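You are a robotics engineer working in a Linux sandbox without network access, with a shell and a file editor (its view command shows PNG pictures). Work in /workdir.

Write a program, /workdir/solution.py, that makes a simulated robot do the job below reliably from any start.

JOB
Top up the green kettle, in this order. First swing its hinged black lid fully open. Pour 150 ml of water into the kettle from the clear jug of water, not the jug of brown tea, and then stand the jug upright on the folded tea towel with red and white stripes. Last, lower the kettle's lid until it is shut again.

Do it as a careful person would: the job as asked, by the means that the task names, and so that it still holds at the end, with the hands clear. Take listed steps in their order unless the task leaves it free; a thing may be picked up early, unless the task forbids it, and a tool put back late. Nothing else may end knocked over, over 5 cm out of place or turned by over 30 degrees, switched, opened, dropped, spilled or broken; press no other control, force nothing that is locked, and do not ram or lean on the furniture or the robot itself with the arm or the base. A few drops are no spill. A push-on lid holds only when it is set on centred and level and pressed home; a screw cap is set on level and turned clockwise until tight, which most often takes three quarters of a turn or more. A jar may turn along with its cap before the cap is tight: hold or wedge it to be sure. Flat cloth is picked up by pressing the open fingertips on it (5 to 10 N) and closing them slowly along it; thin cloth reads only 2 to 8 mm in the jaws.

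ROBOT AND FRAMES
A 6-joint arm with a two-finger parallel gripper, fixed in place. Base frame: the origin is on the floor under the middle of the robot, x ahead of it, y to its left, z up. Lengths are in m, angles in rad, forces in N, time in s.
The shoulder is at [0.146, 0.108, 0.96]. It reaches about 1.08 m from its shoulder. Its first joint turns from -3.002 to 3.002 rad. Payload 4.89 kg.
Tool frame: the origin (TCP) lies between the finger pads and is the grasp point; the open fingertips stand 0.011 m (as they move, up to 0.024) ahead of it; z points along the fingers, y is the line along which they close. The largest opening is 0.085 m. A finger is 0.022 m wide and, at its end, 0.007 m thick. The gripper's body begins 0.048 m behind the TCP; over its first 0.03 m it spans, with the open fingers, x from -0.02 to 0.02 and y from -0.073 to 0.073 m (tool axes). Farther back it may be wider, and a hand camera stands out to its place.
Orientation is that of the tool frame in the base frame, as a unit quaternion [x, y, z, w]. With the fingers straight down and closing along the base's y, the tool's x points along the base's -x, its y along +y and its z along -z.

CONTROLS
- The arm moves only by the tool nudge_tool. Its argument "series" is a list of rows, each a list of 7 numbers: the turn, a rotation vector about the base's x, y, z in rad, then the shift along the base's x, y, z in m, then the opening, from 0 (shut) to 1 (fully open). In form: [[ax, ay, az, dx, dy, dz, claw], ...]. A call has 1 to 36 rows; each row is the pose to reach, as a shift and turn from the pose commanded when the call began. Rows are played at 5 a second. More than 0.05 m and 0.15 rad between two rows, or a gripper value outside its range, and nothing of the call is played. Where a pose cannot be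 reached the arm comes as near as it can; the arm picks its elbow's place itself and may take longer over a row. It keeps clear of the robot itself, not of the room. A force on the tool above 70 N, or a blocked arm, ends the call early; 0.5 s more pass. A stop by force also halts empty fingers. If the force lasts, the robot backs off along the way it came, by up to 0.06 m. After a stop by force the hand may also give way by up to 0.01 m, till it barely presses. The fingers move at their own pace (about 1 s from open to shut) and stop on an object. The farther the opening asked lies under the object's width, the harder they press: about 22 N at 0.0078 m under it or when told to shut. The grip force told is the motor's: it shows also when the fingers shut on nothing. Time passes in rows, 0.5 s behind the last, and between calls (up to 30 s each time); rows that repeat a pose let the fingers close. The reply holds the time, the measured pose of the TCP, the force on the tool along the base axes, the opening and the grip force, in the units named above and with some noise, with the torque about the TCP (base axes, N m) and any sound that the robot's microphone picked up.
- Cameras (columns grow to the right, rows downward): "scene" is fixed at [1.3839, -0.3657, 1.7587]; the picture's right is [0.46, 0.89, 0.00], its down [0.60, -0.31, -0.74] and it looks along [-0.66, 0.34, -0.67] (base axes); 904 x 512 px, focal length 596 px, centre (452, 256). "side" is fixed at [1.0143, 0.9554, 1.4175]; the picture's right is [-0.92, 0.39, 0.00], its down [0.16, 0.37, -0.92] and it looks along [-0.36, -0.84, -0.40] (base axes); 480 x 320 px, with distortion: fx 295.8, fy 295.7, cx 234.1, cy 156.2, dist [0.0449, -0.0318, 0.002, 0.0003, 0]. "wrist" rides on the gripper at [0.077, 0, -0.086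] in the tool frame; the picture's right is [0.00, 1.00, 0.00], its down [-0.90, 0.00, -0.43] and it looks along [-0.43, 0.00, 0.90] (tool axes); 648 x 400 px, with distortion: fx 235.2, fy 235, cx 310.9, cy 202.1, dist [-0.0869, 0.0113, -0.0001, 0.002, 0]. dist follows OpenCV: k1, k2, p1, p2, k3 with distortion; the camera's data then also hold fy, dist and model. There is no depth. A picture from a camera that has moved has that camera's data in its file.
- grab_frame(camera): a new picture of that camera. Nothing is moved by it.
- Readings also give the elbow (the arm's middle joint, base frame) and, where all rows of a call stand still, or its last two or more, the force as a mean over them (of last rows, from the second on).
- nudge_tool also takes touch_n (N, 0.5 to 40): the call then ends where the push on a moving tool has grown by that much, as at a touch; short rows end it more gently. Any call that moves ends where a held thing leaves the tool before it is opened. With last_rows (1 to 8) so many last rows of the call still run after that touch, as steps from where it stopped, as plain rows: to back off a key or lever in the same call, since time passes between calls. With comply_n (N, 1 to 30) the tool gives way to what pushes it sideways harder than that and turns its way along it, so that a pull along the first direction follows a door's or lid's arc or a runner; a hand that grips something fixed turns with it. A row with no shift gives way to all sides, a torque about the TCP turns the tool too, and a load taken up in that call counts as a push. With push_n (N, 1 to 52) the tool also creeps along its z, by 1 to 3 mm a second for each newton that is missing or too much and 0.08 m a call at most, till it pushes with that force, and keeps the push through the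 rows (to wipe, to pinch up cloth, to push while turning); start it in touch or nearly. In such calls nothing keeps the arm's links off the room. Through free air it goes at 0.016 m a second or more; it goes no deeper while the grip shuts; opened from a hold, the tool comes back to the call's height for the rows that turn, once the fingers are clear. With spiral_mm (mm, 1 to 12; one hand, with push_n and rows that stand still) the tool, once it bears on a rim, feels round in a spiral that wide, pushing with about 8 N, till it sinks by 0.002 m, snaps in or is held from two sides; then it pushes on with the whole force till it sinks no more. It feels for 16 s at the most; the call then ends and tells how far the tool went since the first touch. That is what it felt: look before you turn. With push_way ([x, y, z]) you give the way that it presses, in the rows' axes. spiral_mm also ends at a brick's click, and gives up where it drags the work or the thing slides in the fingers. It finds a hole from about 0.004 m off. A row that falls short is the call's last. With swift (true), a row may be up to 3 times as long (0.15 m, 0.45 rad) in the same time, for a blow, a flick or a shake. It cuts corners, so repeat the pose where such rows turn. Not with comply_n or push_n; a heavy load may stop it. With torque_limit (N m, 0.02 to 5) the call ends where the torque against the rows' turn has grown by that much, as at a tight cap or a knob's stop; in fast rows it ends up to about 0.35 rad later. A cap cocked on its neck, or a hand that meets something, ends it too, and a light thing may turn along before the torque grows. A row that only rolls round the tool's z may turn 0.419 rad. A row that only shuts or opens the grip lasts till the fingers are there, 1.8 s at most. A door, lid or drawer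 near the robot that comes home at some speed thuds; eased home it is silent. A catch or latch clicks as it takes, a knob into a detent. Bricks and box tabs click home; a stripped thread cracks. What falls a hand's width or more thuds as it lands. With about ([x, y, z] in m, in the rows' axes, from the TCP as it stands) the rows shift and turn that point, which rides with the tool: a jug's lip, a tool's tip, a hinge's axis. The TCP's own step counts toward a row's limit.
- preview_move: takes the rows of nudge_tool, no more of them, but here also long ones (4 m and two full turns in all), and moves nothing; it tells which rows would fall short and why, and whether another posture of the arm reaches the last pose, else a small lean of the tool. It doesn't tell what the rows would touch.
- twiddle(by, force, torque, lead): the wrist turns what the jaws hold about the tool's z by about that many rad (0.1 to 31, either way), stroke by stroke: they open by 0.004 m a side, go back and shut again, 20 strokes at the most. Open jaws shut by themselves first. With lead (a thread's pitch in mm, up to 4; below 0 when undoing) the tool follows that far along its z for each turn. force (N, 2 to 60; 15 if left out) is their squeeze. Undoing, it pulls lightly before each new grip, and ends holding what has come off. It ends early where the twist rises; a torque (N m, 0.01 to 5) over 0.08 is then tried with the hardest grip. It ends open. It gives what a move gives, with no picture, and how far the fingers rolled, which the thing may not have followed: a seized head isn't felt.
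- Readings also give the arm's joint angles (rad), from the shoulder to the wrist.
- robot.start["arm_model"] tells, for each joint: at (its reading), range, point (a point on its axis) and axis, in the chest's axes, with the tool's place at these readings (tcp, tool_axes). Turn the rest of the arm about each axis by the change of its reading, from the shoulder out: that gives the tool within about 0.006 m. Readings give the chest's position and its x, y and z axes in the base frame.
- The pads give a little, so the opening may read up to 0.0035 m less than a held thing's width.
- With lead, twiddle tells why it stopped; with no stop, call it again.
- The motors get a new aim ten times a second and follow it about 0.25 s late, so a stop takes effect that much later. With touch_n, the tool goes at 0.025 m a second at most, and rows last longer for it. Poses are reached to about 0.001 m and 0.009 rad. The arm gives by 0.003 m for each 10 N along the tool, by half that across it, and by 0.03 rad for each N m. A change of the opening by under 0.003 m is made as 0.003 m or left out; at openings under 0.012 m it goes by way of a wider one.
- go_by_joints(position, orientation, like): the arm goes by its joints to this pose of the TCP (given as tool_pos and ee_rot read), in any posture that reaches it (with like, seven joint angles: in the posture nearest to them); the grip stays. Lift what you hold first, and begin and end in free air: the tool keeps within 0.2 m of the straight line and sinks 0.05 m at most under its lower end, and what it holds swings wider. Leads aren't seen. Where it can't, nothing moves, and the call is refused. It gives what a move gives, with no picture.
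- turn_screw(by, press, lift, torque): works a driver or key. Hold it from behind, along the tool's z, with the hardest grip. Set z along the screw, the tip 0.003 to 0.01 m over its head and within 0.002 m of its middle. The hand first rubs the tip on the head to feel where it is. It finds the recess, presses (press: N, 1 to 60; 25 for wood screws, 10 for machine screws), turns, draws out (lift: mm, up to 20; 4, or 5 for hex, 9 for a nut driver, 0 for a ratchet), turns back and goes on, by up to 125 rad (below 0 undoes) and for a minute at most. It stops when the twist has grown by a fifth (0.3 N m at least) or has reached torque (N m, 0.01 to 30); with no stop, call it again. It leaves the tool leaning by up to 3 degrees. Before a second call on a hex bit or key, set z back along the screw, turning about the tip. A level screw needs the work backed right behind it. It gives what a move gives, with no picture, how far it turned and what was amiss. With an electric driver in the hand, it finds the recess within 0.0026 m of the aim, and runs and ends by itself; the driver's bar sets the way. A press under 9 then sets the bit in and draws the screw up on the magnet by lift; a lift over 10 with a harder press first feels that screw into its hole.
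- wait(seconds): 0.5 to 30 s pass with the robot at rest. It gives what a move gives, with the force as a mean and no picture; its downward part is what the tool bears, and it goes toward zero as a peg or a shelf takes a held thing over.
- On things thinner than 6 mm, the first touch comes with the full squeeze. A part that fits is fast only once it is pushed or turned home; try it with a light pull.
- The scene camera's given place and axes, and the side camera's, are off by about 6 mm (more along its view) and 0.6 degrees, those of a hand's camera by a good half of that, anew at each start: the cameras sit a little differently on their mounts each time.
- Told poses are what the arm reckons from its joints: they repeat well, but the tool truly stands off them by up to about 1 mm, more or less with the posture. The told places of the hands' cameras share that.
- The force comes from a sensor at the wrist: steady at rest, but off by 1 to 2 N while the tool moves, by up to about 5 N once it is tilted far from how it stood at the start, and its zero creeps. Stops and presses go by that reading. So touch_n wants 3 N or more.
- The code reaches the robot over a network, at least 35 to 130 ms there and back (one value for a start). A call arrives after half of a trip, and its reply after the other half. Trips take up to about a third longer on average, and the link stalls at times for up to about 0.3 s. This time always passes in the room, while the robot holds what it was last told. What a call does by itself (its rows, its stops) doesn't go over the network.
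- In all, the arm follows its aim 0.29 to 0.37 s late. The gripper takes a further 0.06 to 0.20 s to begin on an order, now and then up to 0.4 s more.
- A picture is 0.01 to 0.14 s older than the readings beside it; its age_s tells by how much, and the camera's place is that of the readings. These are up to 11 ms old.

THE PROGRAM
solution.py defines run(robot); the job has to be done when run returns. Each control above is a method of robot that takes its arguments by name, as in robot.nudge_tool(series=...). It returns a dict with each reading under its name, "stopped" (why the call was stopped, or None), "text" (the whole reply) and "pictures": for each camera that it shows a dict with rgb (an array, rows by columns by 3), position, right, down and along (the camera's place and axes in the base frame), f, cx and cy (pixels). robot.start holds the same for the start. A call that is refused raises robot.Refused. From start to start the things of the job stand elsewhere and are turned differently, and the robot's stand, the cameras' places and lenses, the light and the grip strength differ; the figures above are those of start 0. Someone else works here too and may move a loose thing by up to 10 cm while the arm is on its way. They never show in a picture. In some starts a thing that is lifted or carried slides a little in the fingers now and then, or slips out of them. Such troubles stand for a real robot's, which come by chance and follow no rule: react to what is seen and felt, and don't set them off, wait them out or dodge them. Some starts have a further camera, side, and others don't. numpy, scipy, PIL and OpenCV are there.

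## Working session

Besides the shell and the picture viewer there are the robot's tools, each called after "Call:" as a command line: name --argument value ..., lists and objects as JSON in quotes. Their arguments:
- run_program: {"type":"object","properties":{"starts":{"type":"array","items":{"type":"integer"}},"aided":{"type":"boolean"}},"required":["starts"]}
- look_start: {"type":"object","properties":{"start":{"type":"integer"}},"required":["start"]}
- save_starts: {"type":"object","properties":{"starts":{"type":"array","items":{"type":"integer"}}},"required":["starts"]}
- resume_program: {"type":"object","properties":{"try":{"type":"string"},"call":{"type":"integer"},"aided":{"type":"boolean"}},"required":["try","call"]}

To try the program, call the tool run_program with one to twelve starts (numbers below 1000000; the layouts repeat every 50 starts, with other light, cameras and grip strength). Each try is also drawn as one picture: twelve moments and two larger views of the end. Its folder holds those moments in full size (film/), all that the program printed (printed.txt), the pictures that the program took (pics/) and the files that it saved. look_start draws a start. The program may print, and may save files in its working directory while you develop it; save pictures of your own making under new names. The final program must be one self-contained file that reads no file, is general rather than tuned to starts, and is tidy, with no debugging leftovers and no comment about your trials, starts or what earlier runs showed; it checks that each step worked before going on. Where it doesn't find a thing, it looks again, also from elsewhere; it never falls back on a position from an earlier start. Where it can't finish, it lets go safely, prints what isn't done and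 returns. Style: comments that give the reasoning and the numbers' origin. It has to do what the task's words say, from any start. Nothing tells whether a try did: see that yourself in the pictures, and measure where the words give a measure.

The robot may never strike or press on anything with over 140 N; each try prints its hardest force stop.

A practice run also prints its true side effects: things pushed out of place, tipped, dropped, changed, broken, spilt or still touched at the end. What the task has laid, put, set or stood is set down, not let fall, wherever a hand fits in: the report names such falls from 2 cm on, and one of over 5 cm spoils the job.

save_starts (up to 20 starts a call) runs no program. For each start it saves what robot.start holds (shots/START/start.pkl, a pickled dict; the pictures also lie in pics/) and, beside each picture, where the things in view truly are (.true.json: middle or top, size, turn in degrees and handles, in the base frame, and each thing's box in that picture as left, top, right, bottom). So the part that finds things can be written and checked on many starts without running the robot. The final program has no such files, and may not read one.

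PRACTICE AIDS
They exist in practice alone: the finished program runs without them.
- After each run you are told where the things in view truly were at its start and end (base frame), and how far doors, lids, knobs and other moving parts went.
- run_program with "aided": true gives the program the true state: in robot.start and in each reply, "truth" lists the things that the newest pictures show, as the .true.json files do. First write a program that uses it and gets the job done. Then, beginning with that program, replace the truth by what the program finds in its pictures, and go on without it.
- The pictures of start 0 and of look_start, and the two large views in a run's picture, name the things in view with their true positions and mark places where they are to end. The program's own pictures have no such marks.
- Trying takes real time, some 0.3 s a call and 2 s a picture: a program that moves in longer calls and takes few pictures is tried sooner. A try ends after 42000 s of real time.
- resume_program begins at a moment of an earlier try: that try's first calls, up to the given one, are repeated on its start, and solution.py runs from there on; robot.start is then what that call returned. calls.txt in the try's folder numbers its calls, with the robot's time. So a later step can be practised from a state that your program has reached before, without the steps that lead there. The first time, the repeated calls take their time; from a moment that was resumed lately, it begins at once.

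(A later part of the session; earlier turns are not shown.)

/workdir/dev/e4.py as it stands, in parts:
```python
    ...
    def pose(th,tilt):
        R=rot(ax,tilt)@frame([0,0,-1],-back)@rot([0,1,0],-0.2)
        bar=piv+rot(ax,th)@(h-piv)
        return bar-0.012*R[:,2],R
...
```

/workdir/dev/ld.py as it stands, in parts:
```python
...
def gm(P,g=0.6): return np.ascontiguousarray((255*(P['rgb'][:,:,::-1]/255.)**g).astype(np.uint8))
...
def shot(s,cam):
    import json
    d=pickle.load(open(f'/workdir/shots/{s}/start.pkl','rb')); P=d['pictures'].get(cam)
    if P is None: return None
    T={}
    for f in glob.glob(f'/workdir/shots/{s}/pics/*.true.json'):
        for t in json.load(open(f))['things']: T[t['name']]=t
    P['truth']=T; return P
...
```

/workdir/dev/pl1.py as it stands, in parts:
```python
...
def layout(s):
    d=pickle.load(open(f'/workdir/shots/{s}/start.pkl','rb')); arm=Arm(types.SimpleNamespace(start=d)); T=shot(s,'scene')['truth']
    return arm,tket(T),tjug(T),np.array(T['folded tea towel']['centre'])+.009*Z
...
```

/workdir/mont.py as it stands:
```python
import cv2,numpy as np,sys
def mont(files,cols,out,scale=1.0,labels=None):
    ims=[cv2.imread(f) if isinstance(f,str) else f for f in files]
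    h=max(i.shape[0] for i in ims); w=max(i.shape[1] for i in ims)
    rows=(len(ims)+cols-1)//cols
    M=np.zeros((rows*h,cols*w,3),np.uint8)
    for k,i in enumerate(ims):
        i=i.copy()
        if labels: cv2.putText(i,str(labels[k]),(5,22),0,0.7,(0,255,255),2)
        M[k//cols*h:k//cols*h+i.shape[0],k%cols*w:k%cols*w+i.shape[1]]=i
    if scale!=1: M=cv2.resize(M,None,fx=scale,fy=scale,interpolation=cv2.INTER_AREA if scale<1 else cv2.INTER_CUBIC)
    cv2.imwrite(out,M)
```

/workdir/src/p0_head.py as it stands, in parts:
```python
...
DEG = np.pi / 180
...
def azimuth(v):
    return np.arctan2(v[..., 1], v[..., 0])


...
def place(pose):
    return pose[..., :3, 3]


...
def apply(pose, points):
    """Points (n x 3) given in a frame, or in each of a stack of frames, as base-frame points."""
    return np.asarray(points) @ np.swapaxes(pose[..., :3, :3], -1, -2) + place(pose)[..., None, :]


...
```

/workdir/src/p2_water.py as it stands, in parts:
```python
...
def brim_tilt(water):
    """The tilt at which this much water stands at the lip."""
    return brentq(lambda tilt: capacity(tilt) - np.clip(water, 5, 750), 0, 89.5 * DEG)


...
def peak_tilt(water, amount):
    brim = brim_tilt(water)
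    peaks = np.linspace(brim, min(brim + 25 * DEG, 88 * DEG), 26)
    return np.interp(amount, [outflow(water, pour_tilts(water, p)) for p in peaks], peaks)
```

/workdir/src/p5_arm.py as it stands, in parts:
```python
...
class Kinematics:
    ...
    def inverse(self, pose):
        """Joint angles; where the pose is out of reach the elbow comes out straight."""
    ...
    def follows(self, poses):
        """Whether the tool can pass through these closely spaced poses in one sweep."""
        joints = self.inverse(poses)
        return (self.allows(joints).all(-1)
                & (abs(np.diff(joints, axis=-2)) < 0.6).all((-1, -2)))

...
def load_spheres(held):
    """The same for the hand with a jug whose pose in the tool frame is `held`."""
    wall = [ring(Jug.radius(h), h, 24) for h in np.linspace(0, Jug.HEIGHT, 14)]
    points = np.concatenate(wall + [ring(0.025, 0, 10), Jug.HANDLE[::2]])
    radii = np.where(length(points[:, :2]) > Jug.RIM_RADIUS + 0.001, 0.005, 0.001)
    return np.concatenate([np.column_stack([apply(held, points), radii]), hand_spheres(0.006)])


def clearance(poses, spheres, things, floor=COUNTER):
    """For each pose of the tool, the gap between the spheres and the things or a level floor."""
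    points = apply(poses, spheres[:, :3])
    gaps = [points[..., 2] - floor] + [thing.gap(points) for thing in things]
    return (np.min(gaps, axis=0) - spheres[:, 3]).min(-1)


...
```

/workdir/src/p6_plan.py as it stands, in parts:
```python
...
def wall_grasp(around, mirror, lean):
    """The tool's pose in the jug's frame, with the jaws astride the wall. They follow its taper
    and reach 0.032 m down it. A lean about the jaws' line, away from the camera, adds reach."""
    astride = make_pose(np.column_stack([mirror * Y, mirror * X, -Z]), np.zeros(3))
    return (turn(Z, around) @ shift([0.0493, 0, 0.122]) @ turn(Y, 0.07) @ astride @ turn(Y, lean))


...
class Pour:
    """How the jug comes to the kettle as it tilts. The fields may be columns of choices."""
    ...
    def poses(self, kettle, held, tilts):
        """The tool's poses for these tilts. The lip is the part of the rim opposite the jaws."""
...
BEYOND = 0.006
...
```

```bash
cd /workdir && cat src/p6_plan.py; cat dev/pl1.py; cat dev/devhook.py; cat dev/tv.py dev/ld.py
```

```text
# ---------------------------------------------------------------------------------------------
# Planning
# ---------------------------------------------------------------------------------------------

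# The bowls, boxes, jars and glasses around the job's things are not modelled. They are up to
# 0.115 m high, so free moves stay above this level.
CLUTTER = COUNTER + 0.115


def choices(*options):
    """All combinations of the options, as one flat array for each."""
    return [grid.ravel() for grid in np.meshgrid(*options, indexing='ij')]


def degrees(*values):
    return np.array(values) * DEG


def cheapest(paths, costs, kinematics, is_clear):
    """The index of the cheapest path that the arm can follow and that is clear, or None."""
    costs = costs + 2 * kinematics.strain(paths)
    possible = np.flatnonzero(kinematics.follows(paths))
    return next((i for i in possible[np.argsort(costs[possible])] if is_clear(i)), None)


def route(kinematics, start, goal, spheres, things, held=None):
    """A path of poses from start to goal, straight in the joints or by way of one or two stops.
    A jug that is held at this pose in the tool frame stays upright on the way."""
    both = np.array([start, goal])
    floor = min(CLUTTER, *(COUNTER + clearance(both, spheres, []) - 0.025))
    needed = min(0.025, *(clearance(both, spheres, things, floor) - 0.003))

    def leg(a, b):
        count = 3 + int(abs(b - a) @ [40, 40, 30, 15, 15, 8])       # about 2 cm a step
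        poses = kinematics.forward(np.linspace(a, b, count))
        if held is not None:
            jugs = levelled(poses @ held)
            jugs[:, 2, 3] = np.maximum(jugs[:, 2, 3], place(both @ held)[:, 2].min())
            poses = jugs @ np.linalg.inv(held)
        clear = clearance(poses, spheres, things, floor).min() >= needed
        return poses if clear and kinematics.follows(poses[1:-1]) else None

    def stops(pose):
        """Postures above a pose and nearer to the robot, where the room is free."""
        poses = np.array([moved(pose, back * kinematics.inward(pose) + up * Z) for back, up in
                          [(0, 0.05), (0.06, 0.04), (0.04, 0.12), (0.12, 0.1), (0.15, 0.02),
                           (0.15, 0.22), (0.27, 0.1)]])
        joints = kinematics.inverse(poses)
        return [[]] + [[q] for q in joints[kinematics.allows(joints)]]

    first, last = kinematics.inverse(both)
    ways = [np.array([first, *a, *b, last]) for a in stops(start) for b in stops(goal)]
    for way in sorted(ways, key=lambda w: length(np.diff(w[:, :5], axis=0)).sum() + 0.1 * len(w)):
        legs = list(itertools.takewhile(lambda poses: poses is not None, map(leg, way, way[1:])))
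        if len(legs) == len(way) - 1:
            return np.concatenate(legs + [[goal]])
    return None


def viewpoints(arm, target, distances, elevations, things):
    """Reachable, clear tool poses whose camera has the target in sight above the fingers."""
    around = np.arange(0, 360, 20) * DEG
    distance, elevation, bearing, roll = choices(distances, elevations, around, around)
    cameras = (shift(target) @ turn(Z, bearing) @ turn(Y, -np.pi / 2 - elevation)
               @ shift(-distance[:, None] * Z) @ turn(Z, roll) @ turn(X, -9 * DEG))
    poses = cameras @ np.linalg.inv(arm.camera)
    poses = poses[arm.kinematics.allows(arm.kinematics.inverse(poses))]
    return poses[clearance(poses, hand_spheres(WIDE), things, CLUTTER) > 0.045]


@dataclass
class Stroke:
    """A way to swing the lid. The first and last two poses lead in and out."""
    poses: np.ndarray
    angles: np.ndarray      # the lid's, for each pose
    opening: float          # of the jaws on the way in; a stroke with shut jaws only pushes


def best_stroke(arm, kettle, things, touching, apart, angles, costs, opening):
    """Choose among arcs of poses in the kettle's frame. `apart` is the way off the lid."""
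    beside = moved(touching[:, [0, -1]], apart)
    away = beside @ shift(-0.045 * Z)
    paths = kettle.pose @ np.concatenate(
        [away[:, :1], beside[:, :1], touching, beside[:, 1:], away[:, 1:]], 1)
    angles, spheres = np.pad(angles, 2, 'edge'), hand_spheres(opening)
    if opening == 0:
        spheres[spheres[:, 3] < 0.005, 3] = 0       # the fingertips are meant to touch

    def is_clear(i):
        return (clearance(paths[i], spheres, things, CLUTTER).min() > 0.025 and all(
            clearance(pose, spheres, [replace(kettle, state=angle)]) > 0.002
            for pose, angle in zip(paths[i][::-1], angles[::-1])))

    costs = costs + 0.03 * length(arm.kinematics.inverse(paths[:, 0]) - arm.joints())
    best = cheapest(paths, costs, arm.kinematics, is_clear)
    return None if best is None else Stroke(paths[best], angles, opening)


def holding_stroke(arm, kettle, things, target):
    """Swing the lid with the bar of its loop pinched. The round bar may roll in the jaws, so the
    hand need not turn as far as the lid does."""
    pitches = degrees(-62, -50, -35, -20, 0, 20, 35, 50, 62)
    flip, lean, first, last = choices([0, np.pi], degrees(-28, -14, 0, 14, 28), pitches, pitches)
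    angles = np.linspace(kettle.state, target, 20)
    over_bar = make_pose(np.column_stack([Y, X, -Z]), np.zeros(3))
    hand = over_bar @ turn(Z, flip) @ turn(Y, lean) @ shift(-0.012 * Z)
    poses = (kettle.lid_frame(angles) @ shift(Kettle.BAR)
             @ turn(Y, np.linspace(first, last, len(angles), axis=1)) @ hand[:, None])
    costs = 0.25 * (first ** 2 + last ** 2) + 0.1 * abs(last - first) + 1.5 * lean ** 2
    costs += 2 * np.maximum(np.maximum(first + angles[0], last + angles[-1]) - 65 * DEG, 0)
    return best_stroke(arm, kettle, things, poses, np.zeros(3), angles, costs, 0.024)


def pushing_stroke(arm, kettle, things, target):
    """Swing a partly open lid with shut fingers, where its loop has swung out of reach: up by
    its underside, or down by hooking over its edge."""
    slopes = np.arange(0, 71, 10) * DEG
    bearing, roll, first, last = choices(np.arange(-60, 61, 15) * DEG, degrees(0, 90, 180, 270),
                                         slopes, slopes)
    angles = np.linspace(kettle.state, target, 12)
    side, face, lever = ((-1, Kettle.LID_UNDER, 0.104) if target > kettle.state
                         else (1, Kettle.LID_TOP, 0.113))
    lids = kettle.lid_frame(angles)
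    slope = np.linspace(first, last, len(angles), axis=1)
    poses = (shift(place(lids @ shift(-lever * X))) @ turn(Z, bearing)[:, None]
             @ turn(Y, np.pi / 2 + slope) @ turn(Z, np.pi + roll)[:, None] @ shift(-TIP * Z))
    # Back the fingers out of the lid, along its normal, until their edges only just touch it.
    edges = vector(*choices([-0.011, 0, 0.011], [-FINGER, FINGER], TIP - np.arange(0, 0.04, 0.002)))
    on_lid = apply(np.linalg.inv(lids) @ poses, edges) + Kettle.HINGE[0] * X
    depth = np.where(length(on_lid[..., :2]) < Kettle.LID_RADIUS, side * (face - on_lid[..., 2]), 0)
    normals = side * lids[:, :3, 2]
    poses = moved(poses, depth.max(-1)[..., None] * normals)
    askew = abs((poses[..., :3, 2] * normals).sum(-1))      # 1 where the fingers point at the face
    costs = (0.5 * bearing ** 2 + 0.3 * (roll != 0) + 0.3 * abs(last - first)
             + (1 - askew.min(1) if side < 0 else askew.max(1)))
    return best_stroke(arm, kettle, things, poses, 0.012 * normals[[0, -1]], angles, costs, 0.0)


def lid_stroke(arm, kettle, things, target):
    """The next stroke toward the target: by the loop as far as that is in reach, else a push."""
    stroke = holding_stroke(arm, kettle, things, target)
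    opening = target > kettle.state
    if stroke is None and opening and kettle.state > 15 * DEG:
        stroke = pushing_stroke(arm, kettle, things, target)
    now, then = (holding_stroke, pushing_stroke) if opening else (pushing_stroke, holding_stroke)
    for handover in degrees(60, 52, 44, 36, 28, 20):
        if stroke is None and (handover - kettle.state) * (1 if opening else -1) > 5 * DEG:
            spare = -3 * DEG if opening else 6 * DEG        # the first stroke may fall short
            if then(arm, replace(kettle, state=handover + spare), things, target):
                stroke = now(arm, kettle, things, handover)
    return stroke


def wall_grasp(around, mirror, lean):
    """The tool's pose in the jug's frame, with the jaws astride the wall. They follow its taper
    and reach 0.032 m down it. A lean about the jaws' line, away from the camera, adds reach."""
    astride = make_pose(np.column_stack([mirror * Y, mirror * X, -Z]), np.zeros(3))
    return (turn(Z, around) @ shift([0.0493, 0, 0.122]) @ turn(Y, 0.07) @ astride @ turn(Y, lean))


def lifting_paths(kinematics, grasps, height):
    """From each grasp 0.02 m straight up, then to this height and, where the arm's reach calls
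    for it, toward the robot. The paths' second axis runs over how far toward it."""
    back = np.array([0, 0.1, 0.25, 0.5, 0.8])[:, None, None] * height
    share = np.array([0, 0, 0.33, 0.67, 1])[:, None]
    rise = np.array([0, 0.02, 0.02, 0.02, 0.02])[:, None] + share * (height - 0.02)
    inward = kinematics.inward(grasps)[:, None, None]
    return moved(grasps[:, None, None], share * back * inward + rise * Z)


def plan_stand(kinematics, spots, costs, held, things):
    """Among poses for the standing jug, the best from which it can be lifted and from which the
    open hand can leave. Returns the jug's path up, the empty hand's and the cost, or None."""
    grasps, spheres = spots @ np.linalg.inv(held), load_spheres(held)
    lifts = lifting_paths(kinematics, grasps, CLUTTER + 0.02 - place(spots)[0, 2])
    exits = lifting_paths(kinematics, grasps, 0.05)[:, :3]
    can_lift, can_exit = kinematics.follows(lifts), kinematics.follows(exits)
    each = np.arange(len(spots))
    lifts, exits = lifts[each, can_lift.argmax(1)], exits[each, can_exit.argmax(1)]
    costs = costs + 0.1 * can_lift.argmax(1) + 0.3 * can_exit.argmax(1)
    best = cheapest(exits, costs, kinematics, lambda i: can_lift[i].any() and min(
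        clearance(lifts[i], spheres, things, 0).min(),
        clearance(exits[i], hand_spheres(ASTRIDE), things, 0).min()) > 0.008)
    return None if best is None else (lifts[best], exits[best], costs[best])


def plan_towel(kinematics, towel, held, things):
    """The jug's foot leaves 0.037 m of the towel all round, so it may stand a little off its
    middle. Its handle had best point to the worktop's free front."""
    yaw, nearer = choices(np.arange(0, 360, 10) * DEG, [0, 0.012, 0.024])
    spots = shift(towel + nearer[:, None] * kinematics.inward(shift(towel))) @ turn(Z, yaw)
    return plan_stand(kinematics, spots, 25 * nearer + 0.1 * np.cos(yaw), held, things)


@dataclass
class Pour:
    """How the jug comes to the kettle as it tilts. The fields may be columns of choices."""
    bearing: float      # the way that the water runs
    beyond: float       # of the lip past the middle of the kettle's mouth
    gap: float          # between the jug's wall and the kettle's rim
    start: np.ndarray   # the upright jug's lip, from the middle of the mouth
    arrival: float      # the tilt from which on the lip is over the mouth

    def poses(self, kettle, held, tilts):
        """The tool's poses for these tilts. The lip is the part of the rim opposite the jaws."""
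        # The wall slopes down behind the lip by 90 degrees less the tilt and its 4 of taper.
        slope = np.maximum(86 * DEG - np.maximum(tilts, self.arrival), 0)
        height = (Kettle.MOUTH_RADIUS + self.beyond) * np.tan(slope) + self.gap / np.cos(slope)
        over = np.asarray(self.beyond)[..., None] * heading(self.bearing) + height[..., None] * Z
        share = np.minimum(tilts / self.arrival, 1)[..., None]
        lips = place(kettle.pose) + Kettle.HEIGHT * Z + share * over + (1 - share) * self.start
        tool = np.linalg.inv(held)
        return (shift(lips) @ turn(Z, self.bearing) @ turn(Y, tilts)
                @ shift([-Jug.RIM_RADIUS, 0, -Jug.HEIGHT])
                @ turn(Z, np.pi - azimuth(place(tool))) @ tool)


def plan_pour(kinematics, kettle, held, water, amount, near):
    """The best way to pour that begins near these joint angles, and its cost, or None."""
    arrival = brim_tilt(water) - 3 * DEG
    tilts = np.r_[np.linspace(0, arrival, 9),
                  np.linspace(arrival, peak_tilt(water, amount) + 3 * DEG, 5)[1:]]
    bearing, beyond, gap, aside, away = (column[:, None] for column in choices(
        np.arange(0, 360, 10) * DEG, [BEYOND, BEYOND - 0.012], [0.012, 0.024],
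        degrees(-60, -30, 0, 30, 60), [0.11, 0.16]))
    start = away[..., None] * heading(bearing + np.pi + aside) + 0.075 * Z
    paths = Pour(bearing, beyond, gap, start, arrival).poses(kettle, held, tilts)
    costs = (50 * (BEYOND - beyond) + 40 * gap + 0.2 * abs(aside) + away)[:, 0]
    costs += 0.04 * length(kinematics.inverse(paths[:, 0]) - near)
    spheres = load_spheres(held)
    needed = np.interp(tilts, [0, arrival], [0.03, 0.009])

    def is_clear(i):
        # Tall things stand at the back, so behind the kettle nothing goes below its top.
        points = apply(paths[i], spheres[:, :3]) - place(kettle.pose)
        low_behind = (points[..., 0] > 0.085) & (points[..., 2] - spheres[:, 3] < 0.215)
        return not low_behind.any() and (clearance(paths[i], spheres, [kettle]) > needed).all()

    i = cheapest(paths, costs, kinematics, is_clear)
    if i is None:
        return None
    return (Pour(bearing[i], beyond[i], gap[i], start[i], arrival),
            costs[i] + 2 * kinematics.strain(paths[i]))


BEYOND = 0.006


def plan_grasp(arm, jug, kettle, towel, water, amount):
    """The grasp that serves best for lifting, pouring this amount and setting down. Returns the
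    jug's pose in the tool frame, the jug's path up and the empty hand's, or None."""
    plans = []
    for lean in degrees(0, 18, 32):
        for around, mirror in zip(*choices(degrees(40, 70, 100, 125, -40, -70, -100, -125), [1, -1])):
            held = np.linalg.inv(wall_grasp(around, mirror, lean))
            pick = plan_stand(arm.kinematics, jug.pose[None], np.zeros(1), held, [kettle])
            put = pick and plan_towel(arm.kinematics, towel, held, [kettle])
            pour = put and (plan_pour(arm.kinematics, kettle, held, water, amount,
                                      arm.kinematics.inverse(pick[0][-1])) if amount else (None, 0))
            if pour:
                cost = (pick[2] + arm.kinematics.strain(pick[1]) + put[2] + pour[1]
                        + 0.2 * (abs(around) - 75 * DEG) ** 2)
                plans.append((cost, held, pick[0], pick[1]))
        if plans:
            return min(plans, key=lambda plan: plan[0])[1:]
    return None


from tv import *
import time
np.set_printoptions(precision=2)
def layout(s):
    d=pickle.load(open(f'/workdir/shots/{s}/start.pkl','rb')); arm=Arm(types.SimpleNamespace(start=d)); T=shot(s,'scene')['truth']
    return arm,tket(T),tjug(T),np.array(T['folded tea towel']['centre'])+.009*Z
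def lidseq(arm,k,j,target):
    o=[]
    for n in range(3):
        t=time.time(); st=lid_stroke(arm,k,[j],target)
        if st is None: o.append('FAIL'); break
        z=local(k.pose,st.poses[[2,-3],:3,2]+place(k.pose))
        o.append(f"{'hold' if st.opening else 'push'}>{st.angles[-1]/DEG:.0f}(el{np.arcsin(-z[:,2])/DEG} e{arm.kinematics.inverse(st.poses)[:,2].min():.2f} {time.time()-t:.1f}s)"); k=replace(k,state=st.angles[-1])
        if st.angles[-1]==target: break
    return ' '.join(o)
def jugseq(arm,k,j,tw,w):
    t=time.time(); k=replace(k,state=95*DEG); g=plan_grasp(arm,j,k,tw,w,150)
    if g is None: return f'{w} FAIL {time.time()-t:.1f}s'
    K=arm.kinematics; held,lift,ex=g; p,c=plan_pour(K,k,held,w,150,K.inverse(lift[-1])); put=plan_towel(K,tw,held,[k]); tl=np.linalg.inv(held)
    s0=p.poses(k,held,np.zeros(1))[0]; r1=route(K,lift[-1],s0,load_spheres(held),[k],held); r2=route(K,s0,put[0][-1],load_spheres(held),[k],held)
    return f"{w} around {azimuth(place(tl))/DEG:.0f} lean {np.arccos(-tl[2,2])/DEG:.0f} bearing {p.bearing[0]/DEG:.0f} bey {p.beyond[0]:.3f} gap {p.gap[0]} start {p.start[0]} c {c:.2f} off {length(place(put[0][0]@held)-tw):.3f} routes {'FAIL' if r1 is None else len(r1)} {'FAIL' if r2 is None else len(r2)} {time.time()-t:.1f}s"
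if __name__=='__main__':
  for s in range(20):
    arm,k,j,tw=layout(s); b=arm.kinematics.base
    print(s,f'rk {length((place(k.pose)-b)[:2]):.2f} rel yaw {wrap(azimuth(k.pose[:3,0])-azimuth(place(k.pose)-b))/DEG:.0f} rj {length((place(j.pose)-b)[:2]):.2f} rt {length((tw-b)[:2]):.2f}')
    print('   ',lidseq(arm,k,j,97*DEG),'|',lidseq(arm,replace(k,state=95*DEG),Jug(shift(tw)),-1.5*DEG))
    for w in (320,480): print('   ',jugseq(arm,k,j,tw,w))
# ---- development only
import pickle as _pk
TRUTH={}
class Spy:
    def __init__(s,r): s.r=r; s.start=r.start; s.Refused=r.Refused; s.n=0; s.last=r.start; s.tag=''; s.note(r.start)
    def note(s,rep):
        for t in rep.get('truth',[]) or []: TRUTH[t['name']]=t
    def grab_frame(s,camera):
        import sys
        rep=s.r.grab_frame(camera=camera); s.note(rep); s.n+=1
        f=sys._getframe(1)
        while f.f_code.co_name in ('look','look_fixed','<listcomp>'): f=f.f_back
        d=dict(rep); d['truth']=list(TRUTH.values()); d['reading']={k:v for k,v in s.last.items() if k not in('pictures','truth','text')}
        P=dict(d['pictures'][camera]); P['png']=cv2.imencode('.png',P.pop('rgb'))[1].tobytes(); d['pictures']={camera:P}
        _pk.dump(d,open(f'f{s.n:02d}_{camera}_{f.f_code.co_name}{s.tag}.pkl','wb')); return rep
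    def __getattr__(s,k):
        def call(**kw):
            rep=getattr(s.r,k)(**kw); s.note(rep)
            if 'tool_pos' in rep: s.last=rep
            ex=[l for l in rep['text'].split('\n') if not l.startswith('joints allow') and l.split(':')[0] not in ('time','tool_pos','ee_rot','contact_force','mean force','ft_torque','grip_width','finger_force','joint angles','elbow','chest position','chest axes')]
            if ex: print('TEXT',rep.get('time'),str(ex)[:160])
            return rep
        return call
def true_jug(T=TRUTH,level=0.065):
    t=T['water jug']; y=t['yaw']*DEG; c=np.array(t['centre'])-0.0207*heading(y); return Jug(shift([c[0],c[1],c[2]-0.065])@turn(Z,y),level)
def true_kettle(T=TRUTH):
    l=T['kettle lid']; y=np.arctan2(-l['axis'][0],l['axis'][1])
    if 'kettle' in T: y+=wrap(T['kettle']['yaw']*DEG-y)/2
    c=np.array(l['pivot'])-0.063*heading(y)
    if abs(l['now'])<1: c=(c+l['centre'])/2
    return Kettle(standing(c[0],c[1],y),l['now']*DEG)
from ld import *
import types
S=types.ModuleType('S'); sys.modules['S']=S
exec(compile(''.join(open(f).read() for f in sorted(glob.glob('/workdir/src/p*.py'))),'S','exec'),S.__dict__)
from S import *
np.set_printoptions(precision=4,suppress=True,linewidth=200)
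def tjug(T,level=0.065):
    t=T['water jug']; y=t['yaw']*DEG; c=np.array(t['centre'])-0.0207*heading(y); return Jug(shift([c[0],c[1],c[2]-0.065])@turn(Z,y),level)
def tket(T):
    l=T['kettle lid']; y=np.arctan2(-l['axis'][0],l['axis'][1])
    if 'kettle' in T: y+=wrap(T['kettle']['yaw']*DEG-y)/2
    c=np.array(l['pivot'])-0.063*heading(y)
    if abs(l['now'])<1: c=(c+l['centre'])/2
    return Kettle(standing(c[0],c[1],y),l['now']*DEG)
def draw(th,v,k=2,size=None,parts=None):
    m=Match(th,v,3,parts); im=zm(np.clip(255*v.rgb[:,:,::-1]**0.7*0.85,0,255).astype(np.uint8),k)
    for p,h in zip(m.pixels,m.hits()): cv2.circle(im,tuple(int(round(x)) for x in ((p+0.5)*k-0.5)*16),18,(0,int(255*h),int(255*(1-h))),-1,cv2.LINE_AA,4)
    if size and len(m.pixels):
        c=(m.pixels.min(0)+m.pixels.max(0))/2*k; im=cv2.getRectSubPix(im,(size,size),tuple(map(float,c)))
    return im
def diff(a,b): return f"d={(place(a.pose)-place(b.pose))*1000} r={turn_between(b.pose,a.pose)/DEG}"
def partsup(th,views):
    ms=[Match(th,v,3) for v in views]; n=np.concatenate([m.names for m in ms]); h=np.concatenate([m.hits() for m in ms])
    o=np.concatenate([(m.votes(1.2)*m.offsets).sum(1) for m in ms]); w=np.concatenate([m.votes(1.2).sum(1) for m in ms])
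    return ' '.join(f"{k}:{(n==k).sum()}/{h[n==k].mean():.2f}/{o[n==k].sum()/(w[n==k].sum()+1e-9):+.2f}" for k in dict.fromkeys(n))
import sys,glob,pickle,cv2,numpy as np
sys.path.insert(0,'/workdir'); sys.path.insert(0,'/workdir/dev')
from mont import mont
def rdir(run): return f'/workdir/runs/{run:03d}_*' if isinstance(run,int) else f'/workdir/runs/{run[0]:03d}_start{run[1]}'
def ld(run,n):
    d=pickle.load(open(glob.glob(f'{rdir(run)}/f{n:02d}_*')[0],'rb')); P=list(d['pictures'].values())[0]; P['truth']={t['name']:t for t in d.get('truth',[])}; P['pose']=d.get('pose'); P['reading']=d.get('reading')
    if 'png' in P: P['rgb']=cv2.imdecode(np.frombuffer(P['png'],np.uint8),1)
    return P
def ids(run,pat): return sorted(int(f.split('/')[-1][1:].split('_')[0]) for f in glob.glob(f'{rdir(run)}/f*_{pat}.pkl'))
def gm(P,g=0.6): return np.ascontiguousarray((255*(P['rgb'][:,:,::-1]/255.)**g).astype(np.uint8))
def zm(im,k): return cv2.resize(im,None,fx=k,fy=k,interpolation=cv2.INTER_CUBIC)
def proj(P,X):
    d=np.asarray(X,float)-P['position']; z=d@P['along']; x=d@P['right']/z; y=d@P['down']/z
    if 'dist' in P:
        k1,k2,p1,p2,k3=P['dist']; r=x*x+y*y; s=1+r*(k1+r*(k2+r*k3))
        x,y=x*s+2*p1*x*y+p2*(r+2*x*x),y*s+p1*(r+2*y*y)+2*p2*x*y
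    return np.stack([P['cx']+P['f']*x,P['cy']+P.get('fy',P['f'])*y],-1)
def rect(P,o,u,v,ur,vr,res=0.00025,g=0.6,grid=0.01):
    U,V=np.meshgrid(np.arange(ur[0],ur[1],res),np.arange(vr[1],vr[0],-res))
    uv=proj(P,o+U[...,None]*u+V[...,None]*v).astype(np.float32)-0.5
    im=cv2.remap(gm(P,g),uv[...,0],uv[...,1],cv2.INTER_CUBIC)
    for a in np.arange(np.ceil(ur[0]/grid),ur[1]/grid):
        x=int(round((a*grid-ur[0])/res)); cv2.putText(im,str(int(a*grid*1000)),(x-10,12),0,0.35,(0,255,255),1)
        for b in np.arange(np.ceil(vr[0]/grid),vr[1]/grid):
            y=int(round((vr[1]-b*grid)/res)); cv2.circle(im,(x,y),1,(255,0,0),-1); cv2.putText(im,str(int(round(b*grid*1000))),(0,y+3),0,0.35,(0,255,255),1)
    return im
def shot(s,cam):
    import json
    d=pickle.load(open(f'/workdir/shots/{s}/start.pkl','rb')); P=d['pictures'].get(cam)
    if P is None: return None
    T={}
    for f in glob.glob(f'/workdir/shots/{s}/pics/*.true.json'):
        for t in json.load(open(f))['things']: T[t['name']]=t
    P['truth']=T; return P
COL=[(200,60,0),(0,0,220),(0,150,0),(180,0,180),(0,150,200),(120,120,0),(60,60,60)]
def plot(series,title='',w=340,h=260,dots=False):
    im=np.full((h,w,3),255,np.uint8); xs=np.concatenate([s[0] for s in series]); ys=np.concatenate([s[1] for s in series])
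    x0,x1,y0,y1=xs.min(),xs.max(),ys.min(),ys.max()
    for k,(x,y) in enumerate(series):
        p=np.stack([40+(np.array(x)-x0)/(x1-x0+1e-12)*(w-50),h-20-(np.array(y)-y0)/(y1-y0+1e-12)*(h-40)],-1).round().astype(np.int32)
        if dots:
            for q in p: cv2.circle(im,tuple(map(int,q)),int(dots),COL[k%7],-1)
        else: cv2.polylines(im,[p],False,COL[k%7],1,cv2.LINE_AA)
    for f in np.linspace(0,1,5):
        cv2.putText(im,f'{x0+f*(x1-x0):.3g}',(int(25+f*(w-60)),h-5),0,.35,(0,0,0),1); cv2.putText(im,f'{y0+f*(y1-y0):.3g}',(0,int(h-18-f*(h-40))),0,.35,(0,0,0),1)
    cv2.putText(im,title,(50,12),0,.45,(0,0,0),1); return im
```

View /workdir/start0/pics/000_scene.png

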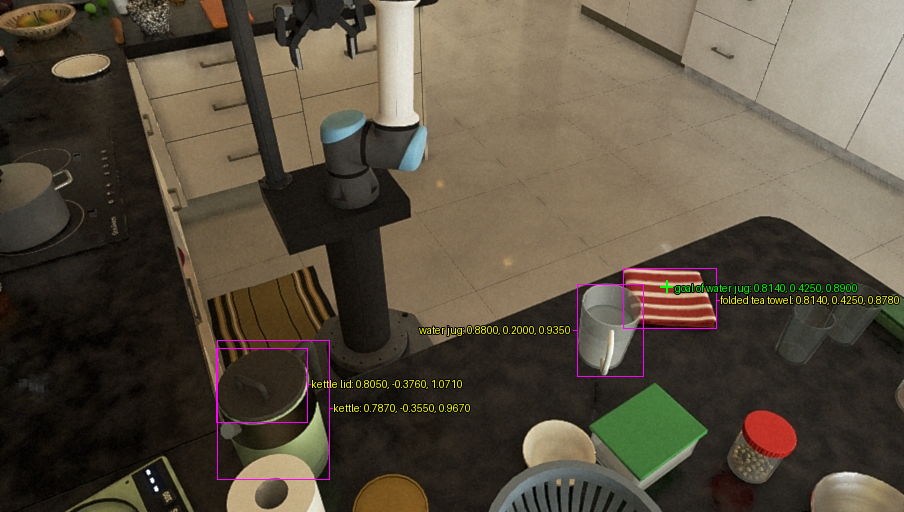

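```bash
cd /workdir && ls shots runs && cd dev && python -c "
from tv import *
ims=[gm(shot(s,'scene'),0.8) for s in (2,3,18,6,9,10)]
ims=[cv2.resize(i,None,fx=0.9,fy=0.9,interpolation=cv2.INTER_AREA) for i in ims]
cv2.imwrite('/workdir/v/a.png',np.vstack([np.hstack(ims[i:i+2]) for i in (0,2,4)]))
T=shot(0,'scene')['truth']
for k,t in T.items(): print(k,{a:b for a,b in t.items() if a!='name'})
"; cat /workdir/mont.py
```

```text
runs:
002_start1
003_start1
004_start6
005_start6
006_start6
007_start6
008_start6
009_start6
010_start6
011_start6
012_start1
012_start16
012_start17
012_start8
013_start50
013_start52
013_start53
013_start54
013_start55
013_start57
013_start59
013_start60
013_start61
013_start62
013_start63
013_start64

shots:
0
1
10
11
12
13
14
15
16
17
18
19
2
3
4
5
6
7
8
9
kettle lid {'centre': [0.805, -0.376, 1.071], 'handles': [[0.817, -0.391, 1.098]], 'moves': 'turns', 'axis': [-0.77, -0.63, 0.0], 'pivot': [0.765, -0.327, 1.07], 'now': -0.0, 'shut_open': [0.0, 95.0], 'box': [216, 348, 307, 422]}
water jug {'centre': [0.88, 0.2, 0.935], 'size': [0.146, 0.099, 0.13], 'yaw': -38.0, 'tilt': 0, 'foot_top_z': [0.87, 1.0], 'box': [577, 284, 643, 376]}
kettle {'centre': [0.787, -0.355, 0.967], 'size': [0.184, 0.132, 0.195], 'yaw': 129.0, 'tilt': 0, 'foot_top_z': [0.87, 1.065], 'box': [217, 340, 329, 479]}
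folded tea towel {'centre': [0.814, 0.425, 0.878], 'size': [0.158, 0.164, 0.017], 'yaw': 149.0, 'tilt': 0, 'foot_top_z': [0.869, 0.887], 'box': [623, 268, 716, 328]}
import cv2,numpy as np,sys
def mont(files,cols,out,scale=1.0,labels=None):
    ims=[cv2.imread(f) if isinstance(f,str) else f for f in files]
    h=max(i.shape[0] for i in ims); w=max(i.shape[1] for i in ims)
    rows=(len(ims)+cols-1)//cols
    M=np.zeros((rows*h,cols*w,3),np.uint8)
    for k,i in enumerate(ims):
        i=i.copy()
        if labels: cv2.putText(i,str(labels[k]),(5,22),0,0.7,(0,255,255),2)
        M[k//cols*h:k//cols*h+i.shape[0],k%cols*w:k%cols*w+i.shape[1]]=i
    if scale!=1: M=cv2.resize(M,None,fx=scale,fy=scale,interpolation=cv2.INTER_AREA if scale<1 else cv2.INTER_CUBIC)
    cv2.imwrite(out,M)
```

View /workdir/v/a.png

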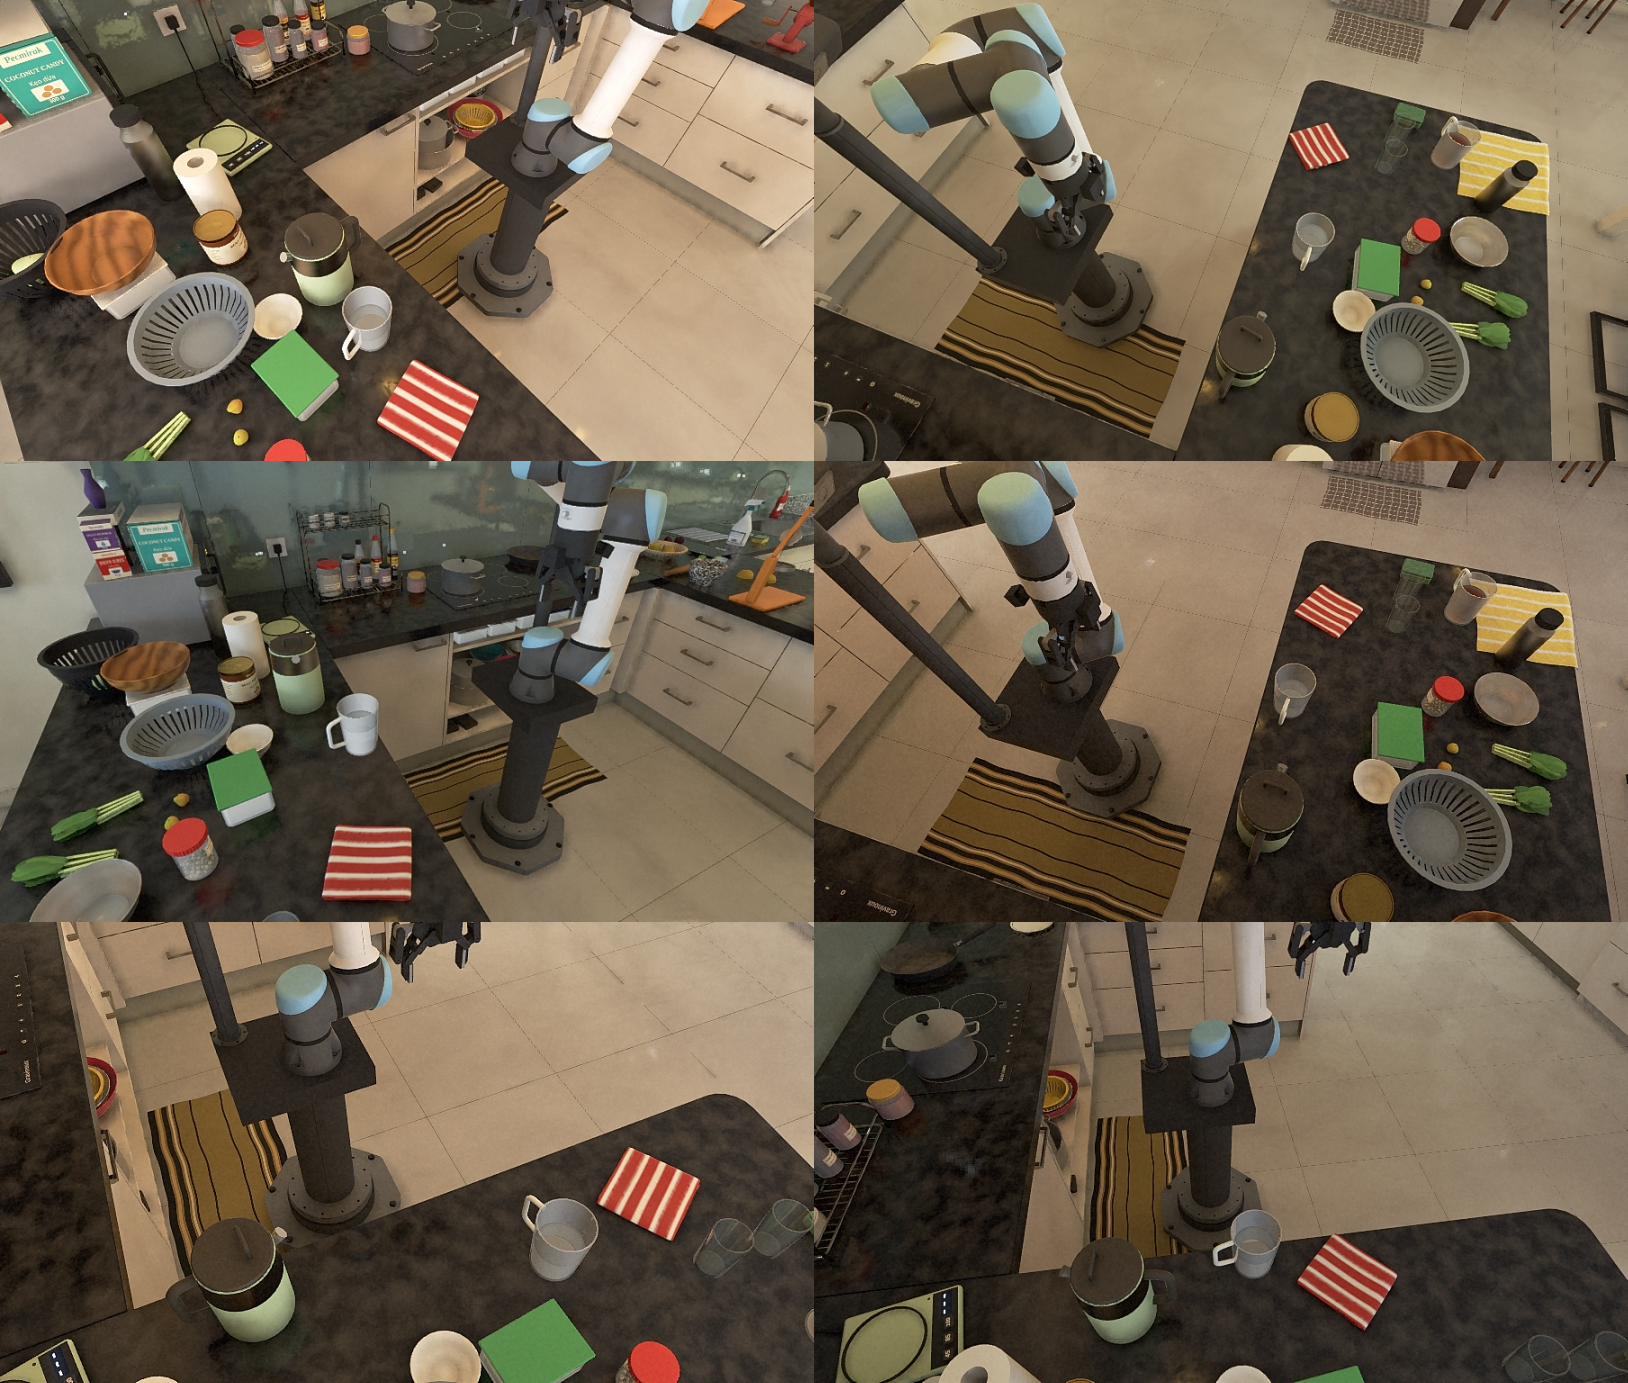

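```bash
cd /workdir/dev && cat > pl2.py <<'EOF'
from pl1 import *
for s in range(20):
    arm,k,j,tw=layout(s); K=arm.kinematics; k=replace(k,state=95*DEG)
    print(s,place(k.pose)[:2],'yaw',round(azimuth(k.pose[:3,0])/DEG%360))
    for w in (320,):
      for mirror in (1,-1):
        row=''
        arrival=brim_tilt(w)-3*DEG; tilts=np.linspace(arrival,peak_tilt(w,150)+3*DEG,5)
        for b in range(0,360,10):
            best=None
            for around in (70,-70):
                held=np.linalg.inv(wall_grasp(around*DEG,mirror,0)); sp=load_spheres(held)
                p=Pour(b*DEG,BEYOND,0.012,np.zeros(3),arrival).poses(k,held,tilts)
                q=K.inverse(p)
                pts=apply(p,sp[:,:3])-place(k.pose)
                if not K.follows(p): c='e' if q[:,2].min()<0.25 else 's'
                elif clearance(p,sp,[k]).min()<0.009: c='L'
                elif ((pts[...,0]>0.085)&(pts[...,2]-sp[:,3]<0.215)).any(): c='o'
                else: c='#'
                if best is None or '#oLse'.index(c)<'#oLse'.index(best): best=c
            row+=best+(' ' if b%90==80 else '')
        print('   ',w,f'{mirror:+d}',row)
print('lowest',(pts[...,2]-sp[:,3]).min(),tilts/DEG)
EOF
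python pl2.py
```

```text
0 [ 0.8  -0.38] yaw 129
    320 +1 eeeeeeees sLLLLLLLL Looooeeee eeeeeeeee 
    320 -1 eeeeeeees sLLLLLLLL Loooseeee eeeeeeeee 
1 [ 0.68 -0.24] yaw 339
    320 +1 eeee#ssss ssLLLLLLL LLLLLLL## #eeeeeeee 
    320 -1 eeee#ss#s ssLLLLLLL LLLLssL## #eeeeeeee 
2 [ 0.88 -0.03] yaw 181
    320 +1 eeeeeeeee esssLLLLL LLLLLLo#e eeeeeeeee 
    320 -1 eeeeeeeee esssLLLLL LLLLLLose eeeeeeeee 
3 [ 0.73 -0.21] yaw 259
    320 +1 eeeeeesss ssLLLLLLo oooLLLLLL eeeeeeeee 
    320 -1 eeeeeessL ssLLLLLLo oooLLsLLL eeeeeeeee 
4 [ 0.76 -0.17] yaw 150
    320 +1 eeeeeesss sssLLLLLL LLLooooLL eeeeeeeee 
    320 -1 eeeeeess# sssLLLLLL LLLoossLL eeeeeeeee 
5 [ 0.71 -0.14] yaw 338
    320 +1 eeeeeesss sssLLLLLL LLLLLLL## #eeeeeeee 
    320 -1 eeeeeessL sssLLLLLL LLLLLss## #eeeeeeee 
6 [ 0.74 -0.26] yaw 266
    320 +1 eeeeeesss ssLLLLLLo ooooLLLLe eeeeeeeee 
    320 -1 eeeeeesLs ssLLLLLLo oooossLLe eeeeeeeee 
7 [ 0.66 -0.28] yaw 39
    320 +1 eeeesssss s##ooLLLL LLLLLLLLL eeeeeeeee 
    320 -1 eeeesssLs s##ooLLLL LLLLsLLLL eeeeeeeee 
8 [ 0.73 -0.13] yaw 359
    320 +1 eeeeeesss sssLLLLLL LLLLLLLLL #eeeeeeee 
    320 -1 eeeeeess# sssLLLLLL LLLLLssLL #eeeeeeee 
9 [ 0.68 -0.3 ] yaw 277
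    320 +1 eeeeessss sLLLLLLLL LooooLLLL eeeeeeeee 
    320 -1 eeeeessLs sLLLLLLLL LooossLLL eeeeeeeee 
10 [ 0.77 -0.26] yaw 82
    320 +1 eeeeeesss ssLLLoooo LLLLLLLLe eeeeeeeee 
    320 -1 eeeeeesLs ssLLLoooo LLLLssLLe eeeeeeeee 
11 [ 0.74 -0.3 ] yaw 288
    320 +1 eeeeeesss sLLLLLLLL LLooooLLe eeeeeeeee 
    320 -1 eeeeeesLs sLLLLLLLL LLoossLLe eeeeeeeee 
12 [ 0.64 -0.31] yaw 8
    320 +1 eeeesssss s#LLLLLLL LLLLLLLLL eeeeeeeee 
    320 -1 eeeesss#s s#LLLLLLL LLLssLLLL eeeeeeeee 
13 [ 0.71 -0.33] yaw 188
    320 +1 eeeeessss s##ooLLLL LLLLLLLee eeeeeeeee 
    320 -1 eeeeessLs s##ooLLLL LLLLsLLee eeeeeeeee 
14 [ 0.77 -0.26] yaw 269
    320 +1 eeeeeessL ssLLLLLLL ooooLLLLe eeeeeeeee 
    320 -1 eeeeeesLL ssLLLLLLL ooooLsLLe eeeeeeeee 
15 [ 0.78 -0.27] yaw 162
    320 +1 eeeeeeess ssLLLLLLL LLLLoooee eeeeeeeee 
    320 -1 eeeeeee#s ssLLLLLLL LLLLosoee eeeeeeeee 
16 [ 0.66 -0.11] yaw 74
    320 +1 eeeeLLsss LssLooooo LLLLLLLLL LLLLeeeee 
    320 -1 eeeeLLsss LssLooooo LLLLLssLL LLLLeeeee 
17 [ 0.7  -0.09] yaw 179
    320 +1 eeeeeLsss sssoLLLLL LLLLLLo## #LLeeeeee 
    320 -1 eeeeeLsss #ssoLLLLL LLLLLss## #LLeeeeee 
18 [ 0.81 -0.17] yaw 265
    320 +1 eeeeeeess sssLLLLLo ooooLLLLe eeeeeeeee 
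    320 -1 eeeeeeesL sssLLLLLo ooooLssLe eeeeeeeee 
19 [ 0.75 -0.34] yaw 76
    320 +1 eeeeeesss sLLLLoooo LLLLLLLee eeeeeeeee 
    320 -1 eeeeeesLs sLLLLoooo LLLLssLee eeeeeeeee 
lowest 0.18227327127764625 [52.79 58.15 63.52 68.88 74.25]
```

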